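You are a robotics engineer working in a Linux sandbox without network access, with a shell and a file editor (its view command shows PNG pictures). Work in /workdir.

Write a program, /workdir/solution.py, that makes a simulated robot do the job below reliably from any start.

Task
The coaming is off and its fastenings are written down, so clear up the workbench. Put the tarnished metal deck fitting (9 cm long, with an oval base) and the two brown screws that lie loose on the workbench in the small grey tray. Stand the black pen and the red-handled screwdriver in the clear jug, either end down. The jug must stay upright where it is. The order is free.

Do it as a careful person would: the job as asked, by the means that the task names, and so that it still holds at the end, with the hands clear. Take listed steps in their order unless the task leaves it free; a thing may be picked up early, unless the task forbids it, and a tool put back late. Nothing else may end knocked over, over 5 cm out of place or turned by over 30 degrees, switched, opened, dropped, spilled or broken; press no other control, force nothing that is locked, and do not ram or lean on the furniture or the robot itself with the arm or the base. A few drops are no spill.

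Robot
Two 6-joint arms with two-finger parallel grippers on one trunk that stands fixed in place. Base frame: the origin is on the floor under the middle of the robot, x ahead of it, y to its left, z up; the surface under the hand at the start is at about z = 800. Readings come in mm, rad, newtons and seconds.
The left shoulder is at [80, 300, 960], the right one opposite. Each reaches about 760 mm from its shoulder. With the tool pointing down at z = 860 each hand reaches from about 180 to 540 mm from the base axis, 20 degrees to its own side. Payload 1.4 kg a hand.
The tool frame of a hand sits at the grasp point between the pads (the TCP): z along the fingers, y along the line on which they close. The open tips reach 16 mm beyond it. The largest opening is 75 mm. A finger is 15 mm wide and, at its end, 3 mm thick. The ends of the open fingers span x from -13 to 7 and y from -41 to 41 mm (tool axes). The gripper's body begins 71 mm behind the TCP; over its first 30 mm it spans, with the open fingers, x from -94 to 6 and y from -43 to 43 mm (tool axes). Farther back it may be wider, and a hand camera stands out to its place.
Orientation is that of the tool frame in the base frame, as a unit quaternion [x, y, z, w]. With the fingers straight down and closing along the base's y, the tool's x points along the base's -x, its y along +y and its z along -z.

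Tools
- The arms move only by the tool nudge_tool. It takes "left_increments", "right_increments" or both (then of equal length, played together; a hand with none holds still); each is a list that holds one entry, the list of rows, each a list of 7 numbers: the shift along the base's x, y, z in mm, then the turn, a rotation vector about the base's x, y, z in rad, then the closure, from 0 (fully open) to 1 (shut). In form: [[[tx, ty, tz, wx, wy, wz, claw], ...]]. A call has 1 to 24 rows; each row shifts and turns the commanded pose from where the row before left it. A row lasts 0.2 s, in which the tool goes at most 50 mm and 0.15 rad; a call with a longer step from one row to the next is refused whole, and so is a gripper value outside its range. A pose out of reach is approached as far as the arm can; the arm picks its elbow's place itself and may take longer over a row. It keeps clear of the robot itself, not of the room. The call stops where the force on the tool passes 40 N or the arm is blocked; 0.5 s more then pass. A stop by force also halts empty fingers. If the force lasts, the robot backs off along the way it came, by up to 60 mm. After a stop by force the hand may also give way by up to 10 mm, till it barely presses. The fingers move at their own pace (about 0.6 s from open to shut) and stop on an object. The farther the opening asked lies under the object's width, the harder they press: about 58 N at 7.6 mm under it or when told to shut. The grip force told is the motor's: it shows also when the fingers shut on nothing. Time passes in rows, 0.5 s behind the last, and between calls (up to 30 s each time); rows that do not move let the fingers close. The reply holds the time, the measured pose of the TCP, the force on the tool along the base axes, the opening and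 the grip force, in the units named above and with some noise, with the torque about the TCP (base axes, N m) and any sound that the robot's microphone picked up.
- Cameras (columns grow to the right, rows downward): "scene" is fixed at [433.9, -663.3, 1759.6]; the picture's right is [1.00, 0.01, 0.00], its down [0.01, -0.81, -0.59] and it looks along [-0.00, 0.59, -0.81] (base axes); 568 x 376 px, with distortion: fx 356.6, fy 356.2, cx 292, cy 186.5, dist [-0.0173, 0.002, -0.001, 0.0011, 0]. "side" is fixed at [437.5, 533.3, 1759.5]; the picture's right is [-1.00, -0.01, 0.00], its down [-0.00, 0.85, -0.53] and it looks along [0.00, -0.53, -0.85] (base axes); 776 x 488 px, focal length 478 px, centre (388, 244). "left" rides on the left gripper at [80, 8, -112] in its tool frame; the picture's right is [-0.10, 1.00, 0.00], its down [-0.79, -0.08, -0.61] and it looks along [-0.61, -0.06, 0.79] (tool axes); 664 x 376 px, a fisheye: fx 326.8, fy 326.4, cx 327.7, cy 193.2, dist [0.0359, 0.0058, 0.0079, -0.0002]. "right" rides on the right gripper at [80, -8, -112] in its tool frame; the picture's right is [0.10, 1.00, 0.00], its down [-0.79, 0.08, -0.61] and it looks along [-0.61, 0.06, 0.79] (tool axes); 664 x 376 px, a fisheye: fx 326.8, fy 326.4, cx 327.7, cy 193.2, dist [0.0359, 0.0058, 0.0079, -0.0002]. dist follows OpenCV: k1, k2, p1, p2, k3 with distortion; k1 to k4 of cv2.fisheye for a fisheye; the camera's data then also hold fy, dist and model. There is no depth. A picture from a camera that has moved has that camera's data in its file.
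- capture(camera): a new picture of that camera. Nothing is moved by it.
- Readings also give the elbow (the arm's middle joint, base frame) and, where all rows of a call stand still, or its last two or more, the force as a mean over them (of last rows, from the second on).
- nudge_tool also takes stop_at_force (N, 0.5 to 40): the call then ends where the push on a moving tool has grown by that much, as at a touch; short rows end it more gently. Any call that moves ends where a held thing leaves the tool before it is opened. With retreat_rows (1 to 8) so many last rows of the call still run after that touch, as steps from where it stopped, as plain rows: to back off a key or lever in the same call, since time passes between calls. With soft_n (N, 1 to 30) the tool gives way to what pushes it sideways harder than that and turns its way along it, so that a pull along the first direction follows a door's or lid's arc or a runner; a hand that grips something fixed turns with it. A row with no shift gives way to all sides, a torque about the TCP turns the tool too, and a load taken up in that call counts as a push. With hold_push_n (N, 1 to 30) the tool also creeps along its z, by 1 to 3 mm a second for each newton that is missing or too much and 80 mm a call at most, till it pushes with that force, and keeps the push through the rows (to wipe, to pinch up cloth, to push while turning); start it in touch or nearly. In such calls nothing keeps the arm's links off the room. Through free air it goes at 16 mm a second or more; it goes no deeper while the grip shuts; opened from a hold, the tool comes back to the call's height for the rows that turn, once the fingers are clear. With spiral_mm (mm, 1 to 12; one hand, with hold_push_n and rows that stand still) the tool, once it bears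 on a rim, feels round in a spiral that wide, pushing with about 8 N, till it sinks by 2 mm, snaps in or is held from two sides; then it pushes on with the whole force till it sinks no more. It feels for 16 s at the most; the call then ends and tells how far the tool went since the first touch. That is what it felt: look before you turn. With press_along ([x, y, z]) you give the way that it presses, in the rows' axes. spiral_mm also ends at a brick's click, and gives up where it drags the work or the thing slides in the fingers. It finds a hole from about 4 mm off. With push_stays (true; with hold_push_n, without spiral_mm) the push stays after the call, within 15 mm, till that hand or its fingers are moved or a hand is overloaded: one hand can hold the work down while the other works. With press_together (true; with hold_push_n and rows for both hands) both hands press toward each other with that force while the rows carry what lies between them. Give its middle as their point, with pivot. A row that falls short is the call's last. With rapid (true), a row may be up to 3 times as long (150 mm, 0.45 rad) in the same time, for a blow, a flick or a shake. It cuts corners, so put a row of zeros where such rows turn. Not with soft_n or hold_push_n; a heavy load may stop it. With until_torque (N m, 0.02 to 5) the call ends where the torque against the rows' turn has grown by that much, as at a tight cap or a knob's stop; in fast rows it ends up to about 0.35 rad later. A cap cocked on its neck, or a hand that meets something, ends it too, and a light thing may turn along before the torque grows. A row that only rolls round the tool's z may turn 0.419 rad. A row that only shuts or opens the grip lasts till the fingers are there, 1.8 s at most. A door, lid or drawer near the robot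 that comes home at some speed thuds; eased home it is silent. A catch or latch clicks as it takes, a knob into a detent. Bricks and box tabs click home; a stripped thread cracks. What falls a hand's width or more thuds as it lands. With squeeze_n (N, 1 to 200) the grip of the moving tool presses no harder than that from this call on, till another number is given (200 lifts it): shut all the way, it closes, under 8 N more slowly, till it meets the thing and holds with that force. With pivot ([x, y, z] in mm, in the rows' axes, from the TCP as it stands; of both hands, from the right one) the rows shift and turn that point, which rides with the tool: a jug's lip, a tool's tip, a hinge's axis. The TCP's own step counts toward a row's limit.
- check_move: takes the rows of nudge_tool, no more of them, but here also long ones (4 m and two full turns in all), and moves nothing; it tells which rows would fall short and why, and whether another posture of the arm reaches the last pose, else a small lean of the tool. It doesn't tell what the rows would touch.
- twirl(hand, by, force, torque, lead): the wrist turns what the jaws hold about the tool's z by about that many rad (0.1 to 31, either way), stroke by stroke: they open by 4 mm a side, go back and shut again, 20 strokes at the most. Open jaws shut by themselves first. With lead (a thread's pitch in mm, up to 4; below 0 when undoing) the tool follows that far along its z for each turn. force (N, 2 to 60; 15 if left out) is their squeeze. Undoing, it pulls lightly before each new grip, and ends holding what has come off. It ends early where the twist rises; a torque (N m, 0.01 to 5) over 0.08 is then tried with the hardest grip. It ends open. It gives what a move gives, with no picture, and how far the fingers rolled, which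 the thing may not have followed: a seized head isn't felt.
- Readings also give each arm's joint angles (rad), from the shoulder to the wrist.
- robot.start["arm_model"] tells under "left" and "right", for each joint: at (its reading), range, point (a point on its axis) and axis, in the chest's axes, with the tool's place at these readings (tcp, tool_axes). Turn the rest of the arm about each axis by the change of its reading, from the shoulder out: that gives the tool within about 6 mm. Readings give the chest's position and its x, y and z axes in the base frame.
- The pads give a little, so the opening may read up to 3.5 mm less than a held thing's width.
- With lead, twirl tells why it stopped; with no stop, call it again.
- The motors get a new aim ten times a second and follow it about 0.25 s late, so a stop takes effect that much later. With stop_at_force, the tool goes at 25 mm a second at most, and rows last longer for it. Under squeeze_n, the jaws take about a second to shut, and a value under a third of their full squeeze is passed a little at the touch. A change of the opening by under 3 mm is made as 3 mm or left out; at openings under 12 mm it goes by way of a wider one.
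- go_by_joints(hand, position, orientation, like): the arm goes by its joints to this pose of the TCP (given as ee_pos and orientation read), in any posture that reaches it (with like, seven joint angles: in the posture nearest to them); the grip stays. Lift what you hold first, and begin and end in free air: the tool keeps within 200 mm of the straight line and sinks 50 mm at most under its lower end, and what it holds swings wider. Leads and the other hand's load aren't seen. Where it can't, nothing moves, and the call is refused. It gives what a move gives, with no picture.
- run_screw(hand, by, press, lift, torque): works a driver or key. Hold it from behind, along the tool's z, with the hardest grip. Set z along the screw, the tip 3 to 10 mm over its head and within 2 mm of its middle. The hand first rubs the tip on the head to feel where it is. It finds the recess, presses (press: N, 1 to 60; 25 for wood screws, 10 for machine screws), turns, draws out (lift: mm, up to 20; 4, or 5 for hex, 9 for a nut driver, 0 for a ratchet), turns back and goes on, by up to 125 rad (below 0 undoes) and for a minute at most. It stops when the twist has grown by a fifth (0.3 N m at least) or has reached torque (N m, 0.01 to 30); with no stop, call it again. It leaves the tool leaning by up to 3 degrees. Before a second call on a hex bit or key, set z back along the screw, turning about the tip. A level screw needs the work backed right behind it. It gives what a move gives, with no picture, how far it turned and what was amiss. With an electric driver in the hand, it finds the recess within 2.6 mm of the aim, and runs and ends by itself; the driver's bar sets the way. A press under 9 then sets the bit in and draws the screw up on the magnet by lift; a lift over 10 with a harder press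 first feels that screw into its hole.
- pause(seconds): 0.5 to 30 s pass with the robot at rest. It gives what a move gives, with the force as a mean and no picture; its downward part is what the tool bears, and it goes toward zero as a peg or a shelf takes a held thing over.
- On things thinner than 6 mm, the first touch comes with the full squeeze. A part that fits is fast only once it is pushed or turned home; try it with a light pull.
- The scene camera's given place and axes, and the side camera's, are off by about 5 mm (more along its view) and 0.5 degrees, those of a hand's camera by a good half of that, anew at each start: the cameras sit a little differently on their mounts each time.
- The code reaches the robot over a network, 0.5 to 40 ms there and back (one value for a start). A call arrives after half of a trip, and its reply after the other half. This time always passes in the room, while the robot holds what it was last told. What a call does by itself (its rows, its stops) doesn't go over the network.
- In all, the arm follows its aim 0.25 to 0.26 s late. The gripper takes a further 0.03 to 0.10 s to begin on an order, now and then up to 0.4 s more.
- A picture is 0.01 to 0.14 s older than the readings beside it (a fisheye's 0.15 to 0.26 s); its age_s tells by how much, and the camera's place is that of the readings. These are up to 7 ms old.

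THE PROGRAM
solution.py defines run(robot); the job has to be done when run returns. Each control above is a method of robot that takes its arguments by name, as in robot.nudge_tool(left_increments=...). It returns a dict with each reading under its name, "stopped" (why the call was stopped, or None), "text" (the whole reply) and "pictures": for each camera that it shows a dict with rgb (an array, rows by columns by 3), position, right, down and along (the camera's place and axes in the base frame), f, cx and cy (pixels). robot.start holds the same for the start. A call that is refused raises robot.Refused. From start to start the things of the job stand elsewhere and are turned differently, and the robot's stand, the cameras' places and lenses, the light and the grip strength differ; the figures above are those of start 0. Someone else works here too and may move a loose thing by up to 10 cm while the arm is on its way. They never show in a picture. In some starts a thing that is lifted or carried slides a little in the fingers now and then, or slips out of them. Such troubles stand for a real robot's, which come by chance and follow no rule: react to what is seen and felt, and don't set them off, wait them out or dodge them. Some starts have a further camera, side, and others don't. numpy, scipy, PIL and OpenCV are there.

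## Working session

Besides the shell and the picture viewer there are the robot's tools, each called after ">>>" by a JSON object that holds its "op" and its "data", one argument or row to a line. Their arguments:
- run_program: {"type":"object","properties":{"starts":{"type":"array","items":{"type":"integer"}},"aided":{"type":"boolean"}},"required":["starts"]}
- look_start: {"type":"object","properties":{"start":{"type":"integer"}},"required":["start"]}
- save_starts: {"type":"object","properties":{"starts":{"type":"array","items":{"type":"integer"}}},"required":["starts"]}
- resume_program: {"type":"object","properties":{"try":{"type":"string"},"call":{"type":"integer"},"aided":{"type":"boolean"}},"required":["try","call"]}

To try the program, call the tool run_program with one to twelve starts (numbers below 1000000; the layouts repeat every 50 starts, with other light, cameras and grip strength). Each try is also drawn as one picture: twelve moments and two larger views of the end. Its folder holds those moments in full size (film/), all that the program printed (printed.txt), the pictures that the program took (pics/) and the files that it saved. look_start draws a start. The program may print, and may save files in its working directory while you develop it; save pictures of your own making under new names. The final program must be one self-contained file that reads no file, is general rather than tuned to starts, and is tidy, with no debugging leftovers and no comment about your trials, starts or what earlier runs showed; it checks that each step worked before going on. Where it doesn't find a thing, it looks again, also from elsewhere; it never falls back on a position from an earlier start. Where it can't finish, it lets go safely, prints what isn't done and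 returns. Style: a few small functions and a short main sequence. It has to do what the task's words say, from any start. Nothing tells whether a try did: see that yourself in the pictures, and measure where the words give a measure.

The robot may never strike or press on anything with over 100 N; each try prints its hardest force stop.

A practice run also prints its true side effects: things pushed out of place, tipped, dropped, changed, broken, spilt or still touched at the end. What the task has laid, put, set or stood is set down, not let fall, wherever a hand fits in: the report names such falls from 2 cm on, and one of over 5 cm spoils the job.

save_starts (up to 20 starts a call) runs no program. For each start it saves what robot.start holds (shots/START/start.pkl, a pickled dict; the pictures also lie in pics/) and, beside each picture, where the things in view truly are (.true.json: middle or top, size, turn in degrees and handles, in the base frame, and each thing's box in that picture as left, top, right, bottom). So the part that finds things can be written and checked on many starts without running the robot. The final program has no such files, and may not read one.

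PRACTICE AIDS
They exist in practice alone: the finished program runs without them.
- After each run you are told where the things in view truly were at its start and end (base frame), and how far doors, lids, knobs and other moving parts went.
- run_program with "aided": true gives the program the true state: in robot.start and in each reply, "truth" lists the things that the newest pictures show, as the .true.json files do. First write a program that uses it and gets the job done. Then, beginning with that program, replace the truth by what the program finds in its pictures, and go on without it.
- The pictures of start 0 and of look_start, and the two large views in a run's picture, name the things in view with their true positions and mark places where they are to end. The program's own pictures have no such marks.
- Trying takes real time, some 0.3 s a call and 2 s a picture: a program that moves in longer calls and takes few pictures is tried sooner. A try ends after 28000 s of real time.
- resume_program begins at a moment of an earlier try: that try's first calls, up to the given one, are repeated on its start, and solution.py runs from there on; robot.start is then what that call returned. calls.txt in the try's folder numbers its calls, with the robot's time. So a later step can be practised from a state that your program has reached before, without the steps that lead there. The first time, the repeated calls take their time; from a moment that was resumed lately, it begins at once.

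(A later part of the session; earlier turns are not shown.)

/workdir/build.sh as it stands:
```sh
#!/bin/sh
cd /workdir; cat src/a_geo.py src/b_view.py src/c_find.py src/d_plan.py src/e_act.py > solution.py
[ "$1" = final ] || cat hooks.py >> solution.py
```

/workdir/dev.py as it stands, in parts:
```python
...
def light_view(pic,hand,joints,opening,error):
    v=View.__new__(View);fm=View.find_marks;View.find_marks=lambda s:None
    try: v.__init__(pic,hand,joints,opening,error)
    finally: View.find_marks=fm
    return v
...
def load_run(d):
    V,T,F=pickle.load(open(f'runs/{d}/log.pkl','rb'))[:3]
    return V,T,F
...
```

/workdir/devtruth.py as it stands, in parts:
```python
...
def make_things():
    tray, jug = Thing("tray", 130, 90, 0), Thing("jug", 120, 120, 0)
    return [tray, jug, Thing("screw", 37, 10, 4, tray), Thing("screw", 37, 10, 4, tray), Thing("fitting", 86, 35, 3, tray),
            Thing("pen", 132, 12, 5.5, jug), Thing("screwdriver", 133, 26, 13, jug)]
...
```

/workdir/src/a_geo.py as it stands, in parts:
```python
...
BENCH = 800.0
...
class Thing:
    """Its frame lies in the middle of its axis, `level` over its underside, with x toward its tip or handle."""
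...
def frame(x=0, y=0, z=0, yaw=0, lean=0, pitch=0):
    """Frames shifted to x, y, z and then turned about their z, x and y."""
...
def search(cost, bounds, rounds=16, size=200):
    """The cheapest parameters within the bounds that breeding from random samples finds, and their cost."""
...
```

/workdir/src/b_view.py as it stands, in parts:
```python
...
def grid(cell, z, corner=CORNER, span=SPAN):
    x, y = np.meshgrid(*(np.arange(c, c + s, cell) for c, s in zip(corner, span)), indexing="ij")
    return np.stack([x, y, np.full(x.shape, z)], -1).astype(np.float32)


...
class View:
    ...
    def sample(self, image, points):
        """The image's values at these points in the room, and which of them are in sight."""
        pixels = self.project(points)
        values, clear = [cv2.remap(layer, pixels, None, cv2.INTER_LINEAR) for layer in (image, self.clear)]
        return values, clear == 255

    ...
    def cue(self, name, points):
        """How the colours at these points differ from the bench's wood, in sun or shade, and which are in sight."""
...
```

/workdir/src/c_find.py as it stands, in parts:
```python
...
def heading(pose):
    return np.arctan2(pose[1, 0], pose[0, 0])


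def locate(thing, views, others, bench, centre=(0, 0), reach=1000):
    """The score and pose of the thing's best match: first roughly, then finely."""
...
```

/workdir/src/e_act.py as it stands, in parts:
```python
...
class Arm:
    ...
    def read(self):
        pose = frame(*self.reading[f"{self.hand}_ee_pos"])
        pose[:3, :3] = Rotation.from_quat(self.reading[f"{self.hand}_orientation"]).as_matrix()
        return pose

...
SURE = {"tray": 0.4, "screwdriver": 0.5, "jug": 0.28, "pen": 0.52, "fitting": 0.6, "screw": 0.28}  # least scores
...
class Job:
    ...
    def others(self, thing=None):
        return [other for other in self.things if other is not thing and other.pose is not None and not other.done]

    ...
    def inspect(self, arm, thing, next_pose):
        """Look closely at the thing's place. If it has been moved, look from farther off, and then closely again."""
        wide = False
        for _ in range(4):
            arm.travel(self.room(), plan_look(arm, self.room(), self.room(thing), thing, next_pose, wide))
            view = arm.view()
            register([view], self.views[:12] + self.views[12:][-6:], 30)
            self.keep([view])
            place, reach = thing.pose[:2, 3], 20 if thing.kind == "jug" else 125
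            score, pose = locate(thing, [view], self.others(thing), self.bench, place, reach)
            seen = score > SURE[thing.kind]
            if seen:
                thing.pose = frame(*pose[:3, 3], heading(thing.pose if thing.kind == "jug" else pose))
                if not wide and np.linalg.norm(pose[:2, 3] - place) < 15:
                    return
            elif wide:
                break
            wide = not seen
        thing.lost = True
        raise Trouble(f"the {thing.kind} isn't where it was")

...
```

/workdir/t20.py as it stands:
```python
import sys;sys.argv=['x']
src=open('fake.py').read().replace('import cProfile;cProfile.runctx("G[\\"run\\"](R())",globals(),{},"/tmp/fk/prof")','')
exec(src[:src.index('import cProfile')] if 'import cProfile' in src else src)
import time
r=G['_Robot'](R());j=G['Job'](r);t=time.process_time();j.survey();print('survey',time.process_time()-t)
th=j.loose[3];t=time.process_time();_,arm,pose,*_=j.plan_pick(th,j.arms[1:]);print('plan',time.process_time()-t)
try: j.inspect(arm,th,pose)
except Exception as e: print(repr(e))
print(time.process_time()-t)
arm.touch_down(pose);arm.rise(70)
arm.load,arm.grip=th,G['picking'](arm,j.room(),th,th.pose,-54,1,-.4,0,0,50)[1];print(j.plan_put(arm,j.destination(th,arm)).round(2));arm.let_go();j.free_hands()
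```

>>> {"op": "run_program", "data": {
  "starts": [111,121,104,120,100,129,105,109,131,110],
  "aided": true
}}

```text
start 111: the program ran to its end; ended at 391 s after 228 calls; force stops 0; side effects: none; picture: runs/026_start111/film.png
truly, at the start (base frame, mm): red screwdriver middle [399.0, -242.0, 813.0], turned 159.0 degrees; measuring jug middle [613.0, 40.0, 872.0], turned 80.0 degrees; black pen middle [499.0, -229.0, 806.0], turned 94.0 degrees; old bronze screw middle [419.0, 39.0, 805.0], turned -9.0 degrees; screw tray middle [457.0, 275.0, 816.0], turned -79.0 degrees; old bronze screw middle [397.0, 132.0, 805.0], turned -169.0 degrees; fairlead middle [660.0, 211.0, 820.0], turned -55.0 degrees; spare pack release button middle [523.0, -340.0, 825.0], slid to -0.0 (shut 0.0, open 4.0); battery pack middle [580.0, -340.0, 822.0], turned 180.0 degrees; wooden wedge middle [620.0, 390.0, 809.0], turned -180.0 degrees; wooden wedge middle [620.0, 436.0, 809.0], turned -180.0 degrees; battery charger middle [610.0, -485.0, 824.0], turned 90.0 degrees; wooden wedge middle [620.0, 482.0, 809.0], turned -180.0 degrees; forward toe rail middle [738.0, -302.0, 819.0], turned 90.0 degrees; aft toe rail middle [738.0, 343.0, 819.0], turned 90.0 degrees; battery charger cord middle [608.0, -607.0, 811.0]
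truly, at the end (base frame, mm): red screwdriver middle [623.0, 0.0, 869.0], turned 112.0 degrees; measuring jug middle [613.0, 40.0, 872.0], turned 80.0 degrees; black pen middle [644.0, 27.0, 868.0], turned 4.0 degrees; old bronze screw middle [433.0, 305.0, 809.0], turned 15.0 degrees; screw tray middle [458.0, 272.0, 816.0], turned -79.0 degrees; old bronze screw middle [443.0, 278.0, 808.0], turned -163.0 degrees; fairlead middle [460.0, 276.0, 828.0], turned -87.0 degrees; spare pack release button middle [523.0, -340.0, 825.0], slid to -0.0 (shut 0.0, open 4.0); battery pack middle [580.0, -340.0, 822.0], turned 180.0 degrees; wooden wedge middle [620.0, 436.0, 809.0], turned -180.0 degrees; battery charger middle [610.0, -485.0, 824.0], turned 90.0 degrees; wooden wedge middle [620.0, 482.0, 809.0], turned -180.0 degrees; wooden wedge middle [620.0, 390.0, 809.0], turned -180.0 degrees; battery charger plug middle [595.0, -648.0, 875.0], turned -180.0 degrees; battery charger cord middle [608.0, -607.0, 811.0]
truly, parts that move: spare pack release button slides from 0 (shut) to 4 (open) mm: -0 at the start, -0 to -0 on the way, -0 at the end

start 121: the program ran to its end; ended at 386 s after 231 calls; force stops 0; side effects: none; picture: runs/026_start121/film.png
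truly, at the start (base frame, mm): red screwdriver middle [382.0, -302.0, 813.0], turned -118.0 degrees; measuring jug middle [633.0, -54.0, 872.0], turned 81.0 degrees; black pen middle [384.0, -166.0, 806.0], turned 155.0 degrees; old bronze screw middle [466.0, 212.0, 805.0], turned 30.0 degrees; screw tray middle [591.0, 280.0, 816.0], turned -19.0 degrees; old bronze screw middle [399.0, 116.0, 805.0], turned 168.0 degrees; fairlead middle [503.0, 75.0, 820.0], turned 2.0 degrees; spare pack release button middle [523.0, -340.0, 825.0], slid to -0.0 (shut 0.0, open 4.0); battery pack middle [580.0, -340.0, 822.0], turned 180.0 degrees; wooden wedge middle [620.0, 390.0, 809.0], turned -180.0 degrees; wooden wedge middle [620.0, 436.0, 809.0], turned -180.0 degrees; wooden wedge middle [620.0, 482.0, 809.0], turned -180.0 degrees; battery charger middle [610.0, -485.0, 824.0], turned 90.0 degrees; forward toe rail middle [738.0, -302.0, 819.0], turned 90.0 degrees; aft toe rail middle [738.0, 343.0, 819.0], turned 90.0 degrees; battery charger cord middle [608.0, -607.0, 811.0]
truly, at the end (base frame, mm): red screwdriver middle [662.0, -72.0, 869.0], turned 175.0 degrees; measuring jug middle [634.0, -54.0, 872.0], turned 83.0 degrees; black pen middle [647.0, -44.0, 867.0], turned 72.0 degrees; old bronze screw middle [556.0, 281.0, 809.0], turned -33.0 degrees; screw tray middle [591.0, 280.0, 816.0], turned -19.0 degrees; old bronze screw middle [561.0, 287.0, 808.0], turned 148.0 degrees; fairlead middle [597.0, 276.0, 824.0], turned -43.0 degrees; spare pack release button middle [523.0, -340.0, 825.0], slid to -0.0 (shut 0.0, open 4.0); battery pack middle [580.0, -340.0, 822.0], turned 180.0 degrees; wooden wedge middle [620.0, 436.0, 809.0], turned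 -180.0 degrees; battery charger middle [610.0, -485.0, 824.0], turned 90.0 degrees; wooden wedge middle [620.0, 482.0, 809.0], turned -180.0 degrees; wooden wedge middle [620.0, 390.0, 809.0], turned -180.0 degrees; battery charger plug middle [595.0, -648.0, 875.0], turned -180.0 degrees; battery charger cord middle [608.0, -607.0, 811.0]
truly, parts that move: spare pack release button slides from 0 (shut) to 4 (open) mm: -0 at the start, -0 to -0 on the way, -0 at the end

start 104: the program ran to its end; ended at 434 s after 253 calls; force stops 0; side effects: none; picture: runs/026_start104/film.png
truly, at the start (base frame, mm): red screwdriver middle [433.0, -294.0, 813.0], turned -149.0 degrees; measuring jug middle [645.0, -50.0, 872.0], turned 0.0 degrees; black pen middle [704.0, -274.0, 806.0], turned 54.0 degrees; old bronze screw middle [429.0, 89.0, 805.0], turned -80.0 degrees; screw tray middle [552.0, 194.0, 816.0], turned 94.0 degrees; old bronze screw middle [434.0, 291.0, 805.0], turned 173.0 degrees; fairlead middle [704.0, 210.0, 820.0], turned -131.0 degrees; spare pack release button middle [573.0, -390.0, 825.0], slid to -0.0 (shut 0.0, open 4.0); battery pack middle [630.0, -390.0, 822.0], turned 180.0 degrees; wooden wedge middle [670.0, 340.0, 809.0], turned -180.0 degrees; wooden wedge middle [670.0, 386.0, 809.0], turned -180.0 degrees; wooden wedge middle [670.0, 432.0, 809.0], turned -180.0 degrees; battery charger middle [660.0, -535.0, 824.0], turned 90.0 degrees; aft toe rail middle [788.0, 293.0, 819.0], turned 90.0 degrees; forward toe rail middle [788.0, -352.0, 819.0], turned 90.0 degrees
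truly, at the end (base frame, mm): red screwdriver middle [654.0, -56.0, 868.0], turned 180.0 degrees; measuring jug middle [645.0, -50.0, 872.0], turned 0.0 degrees; black pen middle [643.0, -21.0, 867.0], turned 79.0 degrees; old bronze screw middle [532.0, 221.0, 808.0], turned 15.0 degrees; screw tray middle [553.0, 190.0, 816.0], turned 94.0 degrees; old bronze screw middle [545.0, 244.0, 807.0], turned 176.0 degrees; fairlead middle [557.0, 171.0, 824.0], turned 137.0 degrees; spare pack release button middle [573.0, -390.0, 825.0], slid to -0.0 (shut 0.0, open 4.0); battery pack middle [630.0, -390.0, 822.0], turned 180.0 degrees; wooden wedge middle [670.0, 432.0, 809.0], turned -180.0 degrees; wooden wedge middle [670.0, 386.0, 809.0], turned -180.0 degrees; battery charger middle [660.0, -535.0, 824.0], turned 90.0 degrees; wooden wedge middle [670.0, 340.0, 809.0], turned -180.0 degrees
truly, parts that move: spare pack release button slides from 0 (shut) to 4 (open) mm: -0 at the start, -0 to -0 on the way, -0 at the end

start 120: the program ran to its end; ended at 447 s after 257 calls; force stops 0; side effects: none; picture: runs/026_start120/film.png
truly, at the start (base frame, mm): red screwdriver middle [528.0, -172.0, 813.0], turned 167.0 degrees; measuring jug middle [623.0, 19.0, 872.0], turned 106.0 degrees; black pen middle [531.0, -237.0, 806.0], turned -8.0 degrees; old bronze screw middle [433.0, 195.0, 805.0], turned 122.0 degrees; screw tray middle [475.0, 361.0, 816.0], turned -87.0 degrees; old bronze screw middle [523.0, 164.0, 805.0], turned -128.0 degrees; fairlead middle [628.0, 180.0, 820.0], turned -59.0 degrees; spare pack release button middle [523.0, -340.0, 825.0], slid to -0.0 (shut 0.0, open 4.0); battery pack middle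 [580.0, -340.0, 822.0], turned 180.0 degrees; wooden wedge middle [620.0, 390.0, 809.0], turned -180.0 degrees; wooden wedge middle [620.0, 436.0, 809.0], turned -180.0 degrees; wooden wedge middle [620.0, 482.0, 809.0], turned -180.0 degrees; battery charger middle [610.0, -485.0, 824.0], turned 90.0 degrees; aft toe rail middle [738.0, 343.0, 819.0], turned 90.0 degrees; forward toe rail middle [738.0, -302.0, 819.0], turned 90.0 degrees; battery charger cord middle [608.0, -607.0, 811.0]
truly, at the end (base frame, mm): red screwdriver middle [639.0, -22.0, 868.0], turned 122.0 degrees; measuring jug middle [623.0, 19.0, 872.0], turned 106.0 degrees; black pen middle [657.0, 12.0, 867.0], turned 25.0 degrees; old bronze screw middle [464.0, 390.0, 808.0], turned -171.0 degrees; screw tray middle [477.0, 355.0, 816.0], turned -87.0 degrees; fairlead middle [480.0, 350.0, 827.0], turned 63.0 degrees; spare pack release button middle [523.0, -340.0, 825.0], slid to -0.0 (shut 0.0, open 4.0); battery pack middle [580.0, -340.0, 822.0], turned 180.0 degrees; wooden wedge middle [620.0, 436.0, 809.0], turned -180.0 degrees; wooden wedge middle [620.0, 482.0, 809.0], turned -180.0 degrees; battery charger middle [610.0, -485.0, 824.0], turned 90.0 degrees; wooden wedge middle [620.0, 390.0, 809.0], turned -180.0 degrees; battery charger plug middle [595.0, -648.0, 875.0], turned -180.0 degrees; battery charger cord middle [608.0, -607.0, 811.0]
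truly, parts that move: spare pack release button slides from 0 (shut) to 4 (open) mm: -0 at the start, -0 to -0 on the way, -0 at the end

start 100: the program ran to its end; ended at 412 s after 234 calls; force stops 0; side effects: none; picture: runs/026_start100/film.png
truly, at the start (base frame, mm): red screwdriver middle [463.0, -376.0, 813.0], turned -88.0 degrees; measuring jug middle [609.0, -3.0, 872.0], turned 96.0 degrees; black pen middle [584.0, -155.0, 806.0], turned 165.0 degrees; old bronze screw middle [432.0, 45.0, 805.0], turned 44.0 degrees; screw tray middle [431.0, 309.0, 816.0], turned 89.0 degrees; old bronze screw middle [362.0, 337.0, 805.0], turned 71.0 degrees; fairlead middle [644.0, 199.0, 820.0], turned -139.0 degrees; wooden wedge middle [620.0, 390.0, 809.0], turned -180.0 degrees; spare pack release button middle [523.0, -340.0, 825.0], slid to -0.0 (shut 0.0, open 4.0); wooden wedge middle [620.0, 436.0, 809.0], turned -180.0 degrees; battery charger middle [610.0, -485.0, 824.0], turned 90.0 degrees; battery charger plug middle [595.0, -648.0, 875.0], turned -180.0 degrees; wooden wedge middle [620.0, 482.0, 809.0], turned -180.0 degrees; battery charger cord middle [608.0, -607.0, 811.0]; battery pack middle [580.0, -340.0, 822.0], turned 180.0 degrees; aft toe rail middle [738.0, 343.0, 819.0], turned 90.0 degrees
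truly, at the end (base frame, mm): red screwdriver middle [638.0, -19.0, 869.0], turned -171.0 degrees; measuring jug middle [609.0, -4.0, 872.0], turned 96.0 degrees; black pen middle [621.0, 9.0, 866.0], turned 86.0 degrees; old bronze screw middle [416.0, 337.0, 809.0], turned 174.0 degrees; screw tray middle [431.0, 305.0, 816.0], turned 89.0 degrees; old bronze screw middle [420.0, 334.0, 813.0], turned -90.0 degrees; fairlead middle [435.0, 307.0, 824.0], turned -116.0 degrees; spare pack release button middle [523.0, -340.0, 825.0], slid to -0.0 (shut 0.0, open 4.0); battery pack middle [580.0, -340.0, 822.0], turned 180.0 degrees; battery charger middle [610.0, -485.0, 824.0], turned 90.0 degrees; wooden wedge middle [620.0, 436.0, 809.0], turned -180.0 degrees; wooden wedge middle [620.0, 482.0, 809.0], turned -180.0 degrees; wooden wedge middle [620.0, 390.0, 809.0], turned -180.0 degrees; battery charger plug middle [595.0, -648.0, 875.0], turned -180.0 degrees; battery charger cord middle [608.0, -607.0, 811.0]
truly, parts that move: spare pack release button slides from 0 (shut) to 4 (open) mm: -0 at the start, -0 to -0 on the way, -0 at the end

start 129: the program ran to its end; ended at 391 s after 230 calls; force stops 0; side effects: none; picture: runs/026_start129/film.png
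truly, at the start (base frame, mm): red screwdriver middle [496.0, -92.0, 813.0], turned 156.0 degrees; measuring jug middle [647.0, -162.0, 872.0], turned 98.0 degrees; black pen middle [507.0, -388.0, 806.0], turned -89.0 degrees; old bronze screw middle [524.0, 163.0, 805.0], turned 149.0 degrees; screw tray middle [485.0, 320.0, 816.0], turned 58.0 degrees; old bronze screw middle [365.0, 206.0, 805.0], turned -31.0 degrees; fairlead middle [620.0, 66.0, 820.0], turned -124.0 degrees; spare pack release button middle [573.0, -390.0, 825.0], slid to -0.0 (shut 0.0, open 4.0); battery pack middle [630.0, -390.0, 822.0], turned 180.0 degrees; wooden wedge middle [670.0, 340.0, 809.0], turned -180.0 degrees; wooden wedge middle [670.0, 386.0, 809.0], turned -180.0 degrees; wooden wedge middle [670.0, 432.0, 809.0], turned -180.0 degrees; battery charger middle [660.0, -535.0, 824.0], turned 90.0 degrees; forward toe rail middle [788.0, -352.0, 819.0], turned 90.0 degrees; aft toe rail middle [788.0, 293.0, 819.0], turned 90.0 degrees; battery charger cord middle [658.0, -657.0, 811.0]
truly, at the end (base frame, mm): red screwdriver middle [676.0, -183.0, 869.0], turned 154.0 degrees; measuring jug middle [647.0, -162.0, 872.0], turned 98.0 degrees; black pen middle [670.0, -153.0, 867.0], turned 65.0 degrees; old bronze screw middle [475.0, 256.0, 812.0], turned 162.0 degrees; screw tray middle [469.0, 219.0, 816.0], turned 59.0 degrees; old bronze screw middle [477.0, 260.0, 808.0], turned -53.0 degrees; fairlead middle [462.0, 222.0, 829.0], turned -92.0 degrees; spare pack release button middle [573.0, -390.0, 825.0], slid to -0.0 (shut 0.0, open 4.0); battery pack middle [630.0, -390.0, 822.0], turned 180.0 degrees; wooden wedge middle [670.0, 432.0, 809.0], turned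 -180.0 degrees; wooden wedge middle [670.0, 386.0, 809.0], turned -180.0 degrees; wooden wedge middle [670.0, 340.0, 809.0], turned -180.0 degrees; battery charger middle [660.0, -535.0, 824.0], turned 90.0 degrees
truly, parts that move: spare pack release button slides from 0 (shut) to 4 (open) mm: -0 at the start, -0 to -0 on the way, -0 at the end

start 105: the program ran to its end; ended at 457 s after 255 calls; force stops 0; side effects: none; picture: runs/026_start105/film.png
truly, at the start (base frame, mm): red screwdriver middle [503.0, -213.0, 813.0], turned -91.0 degrees; measuring jug middle [595.0, 0.0, 872.0], turned 0.0 degrees; black pen middle [645.0, -109.0, 806.0], turned 153.0 degrees; old bronze screw middle [544.0, 146.0, 805.0], turned -65.0 degrees; screw tray middle [577.0, 282.0, 816.0], turned 131.0 degrees; old bronze screw middle [405.0, 165.0, 805.0], turned -126.0 degrees; fairlead middle [663.0, 121.0, 820.0], turned 37.0 degrees; spare pack release button middle [523.0, -340.0, 825.0], slid to -0.0 (shut 0.0, open 4.0); battery pack middle [580.0, -340.0, 822.0], turned 180.0 degrees; wooden wedge middle [620.0, 390.0, 809.0], turned -180.0 degrees; wooden wedge middle [620.0, 436.0, 809.0], turned -180.0 degrees; wooden wedge middle [620.0, 482.0, 809.0], turned -180.0 degrees; battery charger middle [610.0, -485.0, 824.0], turned 90.0 degrees; forward toe rail middle [738.0, -302.0, 819.0], turned 90.0 degrees; aft toe rail middle [738.0, 343.0, 819.0], turned 90.0 degrees; battery charger cord middle [608.0, -607.0, 811.0]
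truly, at the end (base frame, mm): red screwdriver middle [589.0, -24.0, 868.0], turned 118.0 degrees; measuring jug middle [595.0, 0.0, 872.0], turned 0.0 degrees; black pen middle [612.0, 4.0, 868.0], turned 8.0 degrees; screw tray middle [577.0, 282.0, 816.0], turned 131.0 degrees; old bronze screw middle [573.0, 312.0, 809.0], turned 103.0 degrees; fairlead middle [584.0, 271.0, 829.0], turned -33.0 degrees; spare pack release button middle [523.0, -340.0, 825.0], slid to -0.0 (shut 0.0, open 4.0); battery pack middle [580.0, -340.0, 822.0], turned 180.0 degrees; wooden wedge middle [620.0, 436.0, 809.0], turned -180.0 degrees; wooden wedge middle [620.0, 482.0, 809.0], turned -180.0 degrees; battery charger middle [610.0, -485.0, 824.0], turned 90.0 degrees; wooden wedge middle [620.0, 390.0, 809.0], turned -180.0 degrees; battery charger plug middle [595.0, -648.0, 875.0], turned -180.0 degrees; battery charger cord middle [608.0, -607.0, 811.0]
truly, parts that move: spare pack release button slides from 0 (shut) to 4 (open) mm: -0 at the start, -0 to -0 on the way, -0 at the end

start 109: the program ran to its end; ended at 437 s after 256 calls; force stops 0; side effects: none; picture: runs/026_start109/film.png
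truly, at the start (base frame, mm): red screwdriver middle [496.0, -219.0, 813.0], turned -85.0 degrees; measuring jug middle [578.0, -17.0, 872.0], turned -98.0 degrees; black pen middle [604.0, -174.0, 806.0], turned 180.0 degrees; old bronze screw middle [385.0, 122.0, 805.0], turned 175.0 degrees; screw tray middle [480.0, 222.0, 816.0], turned -35.0 degrees; old bronze screw middle [386.0, 47.0, 805.0], turned 30.0 degrees; fairlead middle [660.0, 189.0, 820.0], turned -137.0 degrees; spare pack release button middle [523.0, -390.0, 825.0], slid to -0.0 (shut 0.0, open 4.0); battery pack middle [580.0, -390.0, 822.0], turned 180.0 degrees; wooden wedge middle [620.0, 340.0, 809.0], turned -180.0 degrees; wooden wedge middle [620.0, 386.0, 809.0], turned -180.0 degrees; wooden wedge middle [620.0, 432.0, 809.0], turned -180.0 degrees; battery charger middle [610.0, -535.0, 824.0], turned 90.0 degrees; aft toe rail middle [738.0, 293.0, 819.0], turned 90.0 degrees; forward toe rail middle [738.0, -352.0, 819.0], turned 90.0 degrees; sanding block middle [805.0, 310.0, 815.0], turned 92.0 degrees
truly, at the end (base frame, mm): red screwdriver middle [587.0, 29.0, 868.0], turned -93.0 degrees; measuring jug middle [578.0, -17.0, 872.0], turned -98.0 degrees; black pen middle [610.0, -6.0, 867.0], turned -6.0 degrees; screw tray middle [482.0, 225.0, 816.0], turned -35.0 degrees; old bronze screw middle [439.0, 231.0, 807.0], turned -25.0 degrees; fairlead middle [488.0, 231.0, 826.0], turned 150.0 degrees; spare pack release button middle [523.0, -390.0, 825.0], slid to -0.0 (shut 0.0, open 4.0); battery pack middle [580.0, -390.0, 822.0], turned 180.0 degrees; wooden wedge middle [620.0, 432.0, 809.0], turned -180.0 degrees; wooden wedge middle [620.0, 386.0, 809.0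], turned -180.0 degrees; battery charger middle [610.0, -535.0, 824.0], turned 90.0 degrees; wooden wedge middle [620.0, 340.0, 809.0], turned -180.0 degrees; battery charger plug middle [595.0, -698.0, 875.0], turned -180.0 degrees; battery charger cord middle [608.0, -657.0, 811.0]
truly, parts that move: spare pack release button slides from 0 (shut) to 4 (open) mm: -0 at the start, -0 to -0 on the way, -0 at the end

start 131: the program ran to its end; ended at 404 s after 232 calls; force stops 0; side effects: none; picture: runs/026_start131/film.png
truly, at the start (base frame, mm): red screwdriver middle [376.0, -401.0, 813.0], turned -48.0 degrees; measuring jug middle [414.0, -143.0, 872.0], turned 73.0 degrees; black pen middle [534.0, -303.0, 806.0], turned 85.0 degrees; old bronze screw middle [427.0, 1.0, 805.0], turned 3.0 degrees; screw tray middle [416.0, 242.0, 816.0], turned 7.0 degrees; old bronze screw middle [343.0, 54.0, 805.0], turned -49.0 degrees; fairlead middle [588.0, 23.0, 820.0], turned 29.0 degrees; spare pack release button middle [473.0, -440.0, 825.0], slid to -0.0 (shut 0.0, open 4.0); wooden wedge middle [570.0, 290.0, 809.0], turned -180.0 degrees; wooden wedge middle [570.0, 336.0, 809.0], turned -180.0 degrees; wooden wedge middle [570.0, 382.0, 809.0], turned -180.0 degrees; battery pack middle [530.0, -440.0, 822.0], turned 180.0 degrees; aft toe rail middle [688.0, 243.0, 819.0], turned 90.0 degrees; forward toe rail middle [688.0, -402.0, 819.0], turned 90.0 degrees; battery charger middle [560.0, -585.0, 824.0], turned 90.0 degrees; sanding block middle [755.0, 260.0, 815.0], turned 92.0 degrees
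truly, at the end (base frame, mm): red screwdriver middle [433.0, -167.0, 868.0], turned 165.0 degrees; measuring jug middle [414.0, -143.0, 872.0], turned 73.0 degrees; black pen middle [419.0, -130.0, 867.0], turned 73.0 degrees; old bronze screw middle [449.0, 266.0, 807.0], turned -76.0 degrees; screw tray middle [414.0, 241.0, 816.0], turned 7.0 degrees; old bronze screw middle [441.0, 262.0, 808.0], turned -89.0 degrees; fairlead middle [402.0, 236.0, 824.0], turned -16.0 degrees; spare pack release button middle [473.0, -440.0, 825.0], slid to -0.0 (shut 0.0, open 4.0); battery pack middle [530.0, -440.0, 822.0], turned 180.0 degrees; wooden wedge middle [570.0, 382.0, 809.0], turned -180.0 degrees; wooden wedge middle [570.0, 336.0, 809.0], turned -180.0 degrees; battery charger middle [560.0, -585.0, 824.0], turned 90.0 degrees; wooden wedge middle [570.0, 290.0, 809.0], turned -180.0 degrees; battery charger plug middle [545.0, -748.0, 875.0], turned -180.0 degrees; battery charger cord middle [558.0, -707.0, 811.0]; forward toe rail middle [688.0, -402.0, 819.0], turned 90.0 degrees
truly, parts that move: spare pack release button slides from 0 (shut) to 4 (open) mm: -0 at the start, -0 to -0 on the way, -0 at the end

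start 110: the program ran to its end; ended at 351 s after 207 calls; force stops 0; side effects: none; picture: runs/026_start110/film.png
truly, at the start (base frame, mm): red screwdriver middle [388.0, -166.0, 813.0], turned 125.0 degrees; measuring jug middle [596.0, -90.0, 872.0], turned -86.0 degrees; black pen middle [478.0, -331.0, 806.0], turned -112.0 degrees; old bronze screw middle [401.0, 83.0, 805.0], turned -24.0 degrees; screw tray middle [529.0, 194.0, 816.0], turned 103.0 degrees; old bronze screw middle [348.0, 225.0, 805.0], turned 3.0 degrees; fairlead middle [666.0, 235.0, 820.0], turned -72.0 degrees; spare pack release button middle [523.0, -340.0, 825.0], slid to -0.0 (shut 0.0, open 4.0); battery pack middle [580.0, -340.0, 822.0], turned 180.0 degrees; wooden wedge middle [620.0, 390.0, 809.0], turned -180.0 degrees; wooden wedge middle [620.0, 436.0, 809.0], turned -180.0 degrees; battery charger middle [610.0, -485.0, 824.0], turned 90.0 degrees; wooden wedge middle [620.0, 482.0, 809.0], turned -180.0 degrees; forward toe rail middle [738.0, -302.0, 819.0], turned 90.0 degrees; aft toe rail middle [738.0, 343.0, 819.0], turned 90.0 degrees; battery charger cord middle [608.0, -607.0, 811.0]
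truly, at the end (base frame, mm): red screwdriver middle [620.0, -81.0, 868.0], turned 159.0 degrees; measuring jug middle [596.0, -89.0, 872.0], turned -86.0 degrees; black pen middle [606.0, -46.0, 867.0], turned 77.0 degrees; old bronze screw middle [509.0, 217.0, 808.0], turned 19.0 degrees; screw tray middle [531.0, 187.0, 816.0], turned 103.0 degrees; old bronze screw middle [517.0, 203.0, 808.0], turned 36.0 degrees; fairlead middle [536.0, 174.0, 824.0], turned -106.0 degrees; spare pack release button middle [523.0, -340.0, 825.0], slid to -0.0 (shut 0.0, open 4.0); battery pack middle [580.0, -340.0, 822.0], turned 180.0 degrees; wooden wedge middle [620.0, 436.0, 809.0], turned -180.0 degrees; battery charger middle [610.0, -485.0, 824.0], turned 90.0 degrees; wooden wedge middle [620.0, 482.0, 809.0], turned -180.0 degrees; wooden wedge middle [620.0, 390.0, 809.0], turned -180.0 degrees; battery charger plug middle [595.0, -648.0, 875.0], turned -180.0 degrees; battery charger cord middle [608.0, -607.0, 811.0]
truly, parts that move: spare pack release button slides from 0 (shut) to 4 (open) mm: -0 at the start, -0 to -0 on the way, -0 at the end
```

```bash
cd /workdir; cp -r src cache2/src_026; python3 ev.py 026_start{111,121,104,120,100,129,105,109,131,110} | grep -vE "LAG|plan_p|end cpu" | cut -c1-110; for s in 120 105 109; do grep -E "MOVED old.* 8[01][0-9]\.\]" runs/026_start$s/events.txt | cut -c1-70 | tr '\n' ' '; echo; done
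```

```text
== 026_start111
  97.8   held v15 screw w 3.7 true centre in planned frame [9. 0. 1.]
 192.9   touch high 6.3 miss [3.  0.4] [-0.1 -0.3  0.1] Fz 2.9 w 27.0
== 026_start121
 148.8   touch high 5.7 miss [5.9 0.3] [-0.1 -1.1  0.1] Fz 6.0 w 3.6
 342.5   touch high 2.7 miss [5.9 3.1] [ 0.6 -1.5  0. ] Fz 2.9 w 26.0
== 026_start104
  44.4 find pen v2 0.84 (703,-273|52) off(-1,1,178) z806 
 114.2    MOVED screw tray [553. 190. 816.] by 4
 150.1   touch high 7.7 miss [3.7 1.5] [ 0.1 -0.1  0.2] Fz 5.6 w 3.4
 433.1 find tray v26 0.59 (552,190|95) off(-1,0,1) z816 
== 026_start120
 112.5    MOVED screw tray [477. 355. 816.] by 6
 301.6   touch high -1.6 miss [ 5.9 -1.7] [-0.7 -1.4 -0.5] Fz 3.2 w 12.6
 445.3 find tray v26 0.55 (476,356|92) off(-1,1,-1) z816 
== 026_start100
 117.1    MOVED screw tray [431. 304. 816.] by 5
== 026_start129
  75.3    MOVED screw tray [471. 222. 816.] by 99
 152.2   touch high 5.0 miss [5.4 0.4] [ 0.1 -1.2  0.2] Fz 3.9 w 3.6
 196.3   touch high 7.2 miss [3.3 2.8] [ 1.5 -1.1  0. ] Fz 3.2 w 28.6
 346.2   touch high 1.8 miss [6.2 2.5] [ 0.5 -2.4  0.3] Fz 3.2 w 25.3
== 026_start105
 123.5 find screw v16 0.81 (400,161|54) off(-5,-4,0) z805 reg 0.2deg 2.4mm
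 168.6   route free 10 (46,10)
 188.2   route free 13 (13,122)
 204.1   touch high 8.0 miss [ 4.6 -0. ] [-0.7 -1.  -0.2] Fz 3.3 w 27.0
== 026_start109
 145.8   touch high 7.7 miss [3.2 0. ] [-0.3 -0.6  0.3] Fz 4.5 w 3.5
 194.5   touch high 5.2 miss [ 6.2 -3.2] [-1.1 -1.4 -0.2] Fz 1.9 w 29.9
== 026_start131
 153.2   touch high 4.4 miss [ 5.5 -1.9] [-0.4 -1.6 -0. ] Fz 4.3 w 3.8
 402.5 find tray v25 0.59 (412,241|6) off(-2,0,-1) z816 
== 026_start110
 112.2    MOVED screw tray [530. 189. 816.] by 5
 182.1   route free 12 (12,111)
 307.6   touch high 0.9 miss [5.7 2.4] [ 0.5 -1.8  0.1] Fz 2.0 w 25.2
 350.3 find tray v24 0.53 (529,187|103) off(-2,0,0) z816 
 108.4    MOVED old bronze screw [463. 393. 810.] by 176  147.9    MOVED old bronze screw [464. 365. 808.] by 28  203.3    MOVED old bronze screw [466. 369. 807.] by 5 
 109.5    MOVED old bronze screw [543. 303. 810.] by 157  155.8    MOVED old bronze screw [552. 301. 815.] by 10  161.0    MOVED old bronze screw [573. 312. 809.] by 24 
 105.7    MOVED old bronze screw [443. 235. 808.] by 127  145.8    MOVED old bronze screw [454. 236. 817.] by 14  150.2    MOVED old bronze screw [456. 243. 808.] by 12  150.2    MOVED old bronze screw [444. 239. 807.] by 4  194.5    MOVED old bronze screw [447. 238. 813.] by 7  198.4    MOVED old bronze screw [453. 237. 808.] by 7  198.4    MOVED old bronze screw [439. 231. 807.] by 6 
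```

```bash
cd /workdir; python3 - <<'E'
import re,glob,collections,numpy as np
D=collections.defaultdict(list)
for f in glob.glob('runs/02[1-6]_start*/events.txt'):
    for l in open(f):
        m=re.search(r'find (\w+) v\d+ ([-\d.]+) \S+ (done|off\(([-\d]+),([-\d]+),)?',l)
        if not m: continue
        k,s=m.group(1),float(m.group(2));single='reg' in l
        tag='done' if m.group(3)=='done' else 'notruth' if not m.group(3) else ('ok' if np.hypot(float(m.group(4)),float(m.group(5)))<15 else 'off')
        D[k,'single' if single else 'survey',tag].append(s)
for k in sorted(D):
    v=np.sort(D[k]);print(k,len(v),'low',v[:4],'high',v[-4:])
E
```

```text
('fitting', 'single', 'ok') 50 low [0.79 0.93 0.94 1.04] high [1.6  1.64 1.64 1.66]
('fitting', 'survey', 'done') 49 low [0.24 0.26 0.26 0.26] high [0.52 0.52 0.53 0.53]
('fitting', 'survey', 'ok') 49 low [0.68 0.79 0.82 0.84] high [1.38 1.38 1.38 1.48]
('jug', 'single', 'ok') 98 low [0.52 0.52 0.56 0.57] high [0.92 1.11 1.13 1.14]
('jug', 'survey', 'ok') 98 low [0.44 0.46 0.47 0.47] high [0.85 0.85 0.85 0.88]
('pen', 'single', 'ok') 84 low [1.1  1.17 1.2  1.2 ] high [1.68 1.69 1.69 1.72]
('pen', 'survey', 'done') 50 low [0.31 0.32 0.32 0.33] high [0.49 0.49 0.52 0.53]
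('pen', 'survey', 'ok') 48 low [0.78 0.84 0.86 0.87] high [1.48 1.48 1.53 1.54]
('screw', 'single', 'ok') 96 low [0.26 0.29 0.34 0.36] high [0.83 0.84 0.84 0.85]
('screw', 'survey', 'done') 104 low [0.05 0.05 0.08 0.08] high [0.22 0.22 0.22 0.22]
('screw', 'survey', 'ok') 92 low [0.43 0.43 0.45 0.45] high [0.74 0.75 0.75 0.76]
('screwdriver', 'single', 'off') 3 low [0.64 0.76 0.76] high [0.64 0.76 0.76]
('screwdriver', 'single', 'ok') 83 low [0.75 0.84 0.91 0.92] high [1.28 1.3  1.39 1.42]
('screwdriver', 'survey', 'done') 51 low [0.17 0.17 0.18 0.18] high [0.22 0.23 0.24 0.28]
('screwdriver', 'survey', 'ok') 47 low [0.71 0.74 0.75 0.76] high [0.99 1.02 1.03 1.04]
('tray', 'single', 'off') 1 low [0.76] high [0.76]
('tray', 'single', 'ok') 144 low [0.78 0.78 0.79 0.8 ] high [1.11 1.11 1.11 1.15]
('tray', 'survey', 'ok') 98 low [0.51 0.53 0.54 0.55] high [0.75 0.76 0.76 0.82]
```

```bash
cd /workdir; grep -E "find screw v[0-9]+ 0\.([0-3][0-9]|4[0-4]) .*off.*reg" runs/02[1-6]_start*/events.txt | cut -c6-130; cat s1.py
```

```text
021_start69/events.txt:  75.0 find screw v14 0.34 (390,128|163) off(1,1,2) z805 reg 0.2deg 1.8mm
022_start28/events.txt: 114.2 find screw v16 0.26 (432,79|158) off(2,0,8) z805 reg 0.3deg 2.3mm
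022_start28/events.txt: 122.3 find screw v18 0.36 (432,79|155) off(2,0,5) z805 reg 0.2deg 0.6mm
024_start78/events.txt: 116.9 find screw v16 0.29 (432,78|152) off(2,-1,2) z805 reg 0.4deg 2.0mm
from dev import *
import sys
ims=[];labs=[]
for a in sys.argv[1:]:
    d,idx=a.split(':');V,T,F=load_run(d)
    for i in map(int,idx.split(',')):
        v=light_view(*V[i]);im=V[i][0]['rgb'][...,::-1].copy()
        for k,ids,(sc,pose),_,_ in F:
            if ids==[i]: draw_thing(im,v,k,pose)
        ims.append(im);labs.append(f'{d} v{i}')
mont(ims,'v/a.png',cols=2,labels=labs)
```

```bash
cd /workdir; export OMP_NUM_THREADS=1 OPENBLAS_NUM_THREADS=1; cat > t66.py <<'E'
from dev import *
ims=[];labs=[]
for d,i in (('021_start69',14),('022_start28',16),('022_start28',18),('024_start78',16)):
    V,T,F=load_run(d);v=light_view(*V[i])
    pose=[f[2][1] for f in F if f[1]==[i]][0]
    pts=grid(.5,BENCH+4,pose[:2,3]-40,(80,80))
    im=v.sample(v.picture['rgb'],pts)[0][...,::-1];b=v.cue('brown',pts)[0];o=v.cue('odd',pts)[0]
    ims.append(np.concatenate([im,*[np.uint8(np.dstack([x]*3)*255) for x in (b,o)]],0));labs.append(d)
cv2.imwrite('v/a.png',np.concatenate(ims,1))
E
python3 t66.py
```

```text
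(no output)
```

View /workdir/v/a.png

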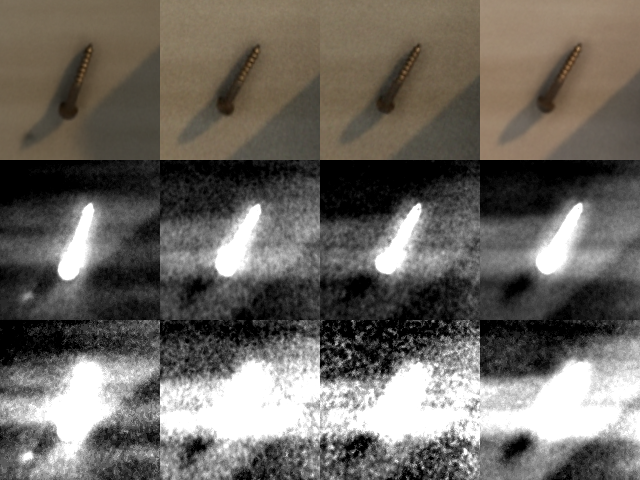

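```bash
cd /workdir; python3 - <<'E'
s=open('src/e_act.py').read()
a='''            seen = score > SURE[thing.kind]
            if seen:
                thing.pose = frame(*pose[:3, 3], heading(thing.pose if thing.kind == "jug" else pose))
                if not wide and np.linalg.norm(pose[:2, 3] - place) < 15:
                    return
'''
b='''            stayed = np.linalg.norm(pose[:2, 3] - place) < 15
            seen = score > SURE[thing.kind] * (0.7 if stayed and thing.goal else 1)
            if seen:
                thing.pose = frame(*pose[:3, 3], heading(thing.pose if thing.kind == "jug" else pose))
                if stayed and not wide:
                    return
'''
assert a in s
open('src/e_act.py','w').write(s.replace(a,b))
E
./build.sh; export OMP_NUM_THREADS=1 OPENBLAS_NUM_THREADS=1; timeout 500 python3 t20.py 2>&1 | tail -3; rm -f events.txt moves.txt log.pkl; cat > t67.py <<'E'
# scores of single close views at places where the thing is NOT (other things masked), to see the false-match level
from dev import *
import collections
D=collections.defaultdict(list)
for d in sorted(glob.glob('runs/026_start*'))+sorted(glob.glob('runs/024_start*')):
    V,T,F=load_run(d[5:]);th={t.kind:t for t in make_things()}
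    for k,ids,(sc,pose),oth,a in F:
        if len(ids)!=1 or k in('jug','tray'): continue
        v=light_view(*V[ids[0]]);others=[]
        for kk,p in oth+[(k,pose)]:
            o=Thing(kk,th[kk].length+(40 if p is pose else 0)+(150 if p is pose and k!='screw' else 0),th[kk].width+(40 if p is pose else 0),0);o.pose=p;others.append(o)
        D[k].append(round(float(locate(th[k],[v],others,*a)[0]),2))
for k in D: print(k,len(D[k]),np.percentile(D[k],[50,90,100]).round(2))
E
timeout 550 python3 t67.py
```

```text
 [-4.0000e-01  6.7000e-01  6.2000e-01 -3.2000e-01]
 [-8.6000e-01 -5.0000e-02 -5.0000e-01  9.3175e+02]
 [ 0.0000e+00  0.0000e+00  0.0000e+00  1.0000e+00]]
screw 44 [0.13 0.28 0.57]
fitting 25 [0.38 0.69 0.87]
pen 41 [0.33 0.66 0.94]
screwdriver 37 [0.19 0.32 0.36]
```

```bash
cd /workdir; ./build.sh final; cp solution.py cache2/solution_027.py; grep -c "" solution.py; grep -nE "open\(|truth|pickle|hook" solution.py
```

```text
1061
```

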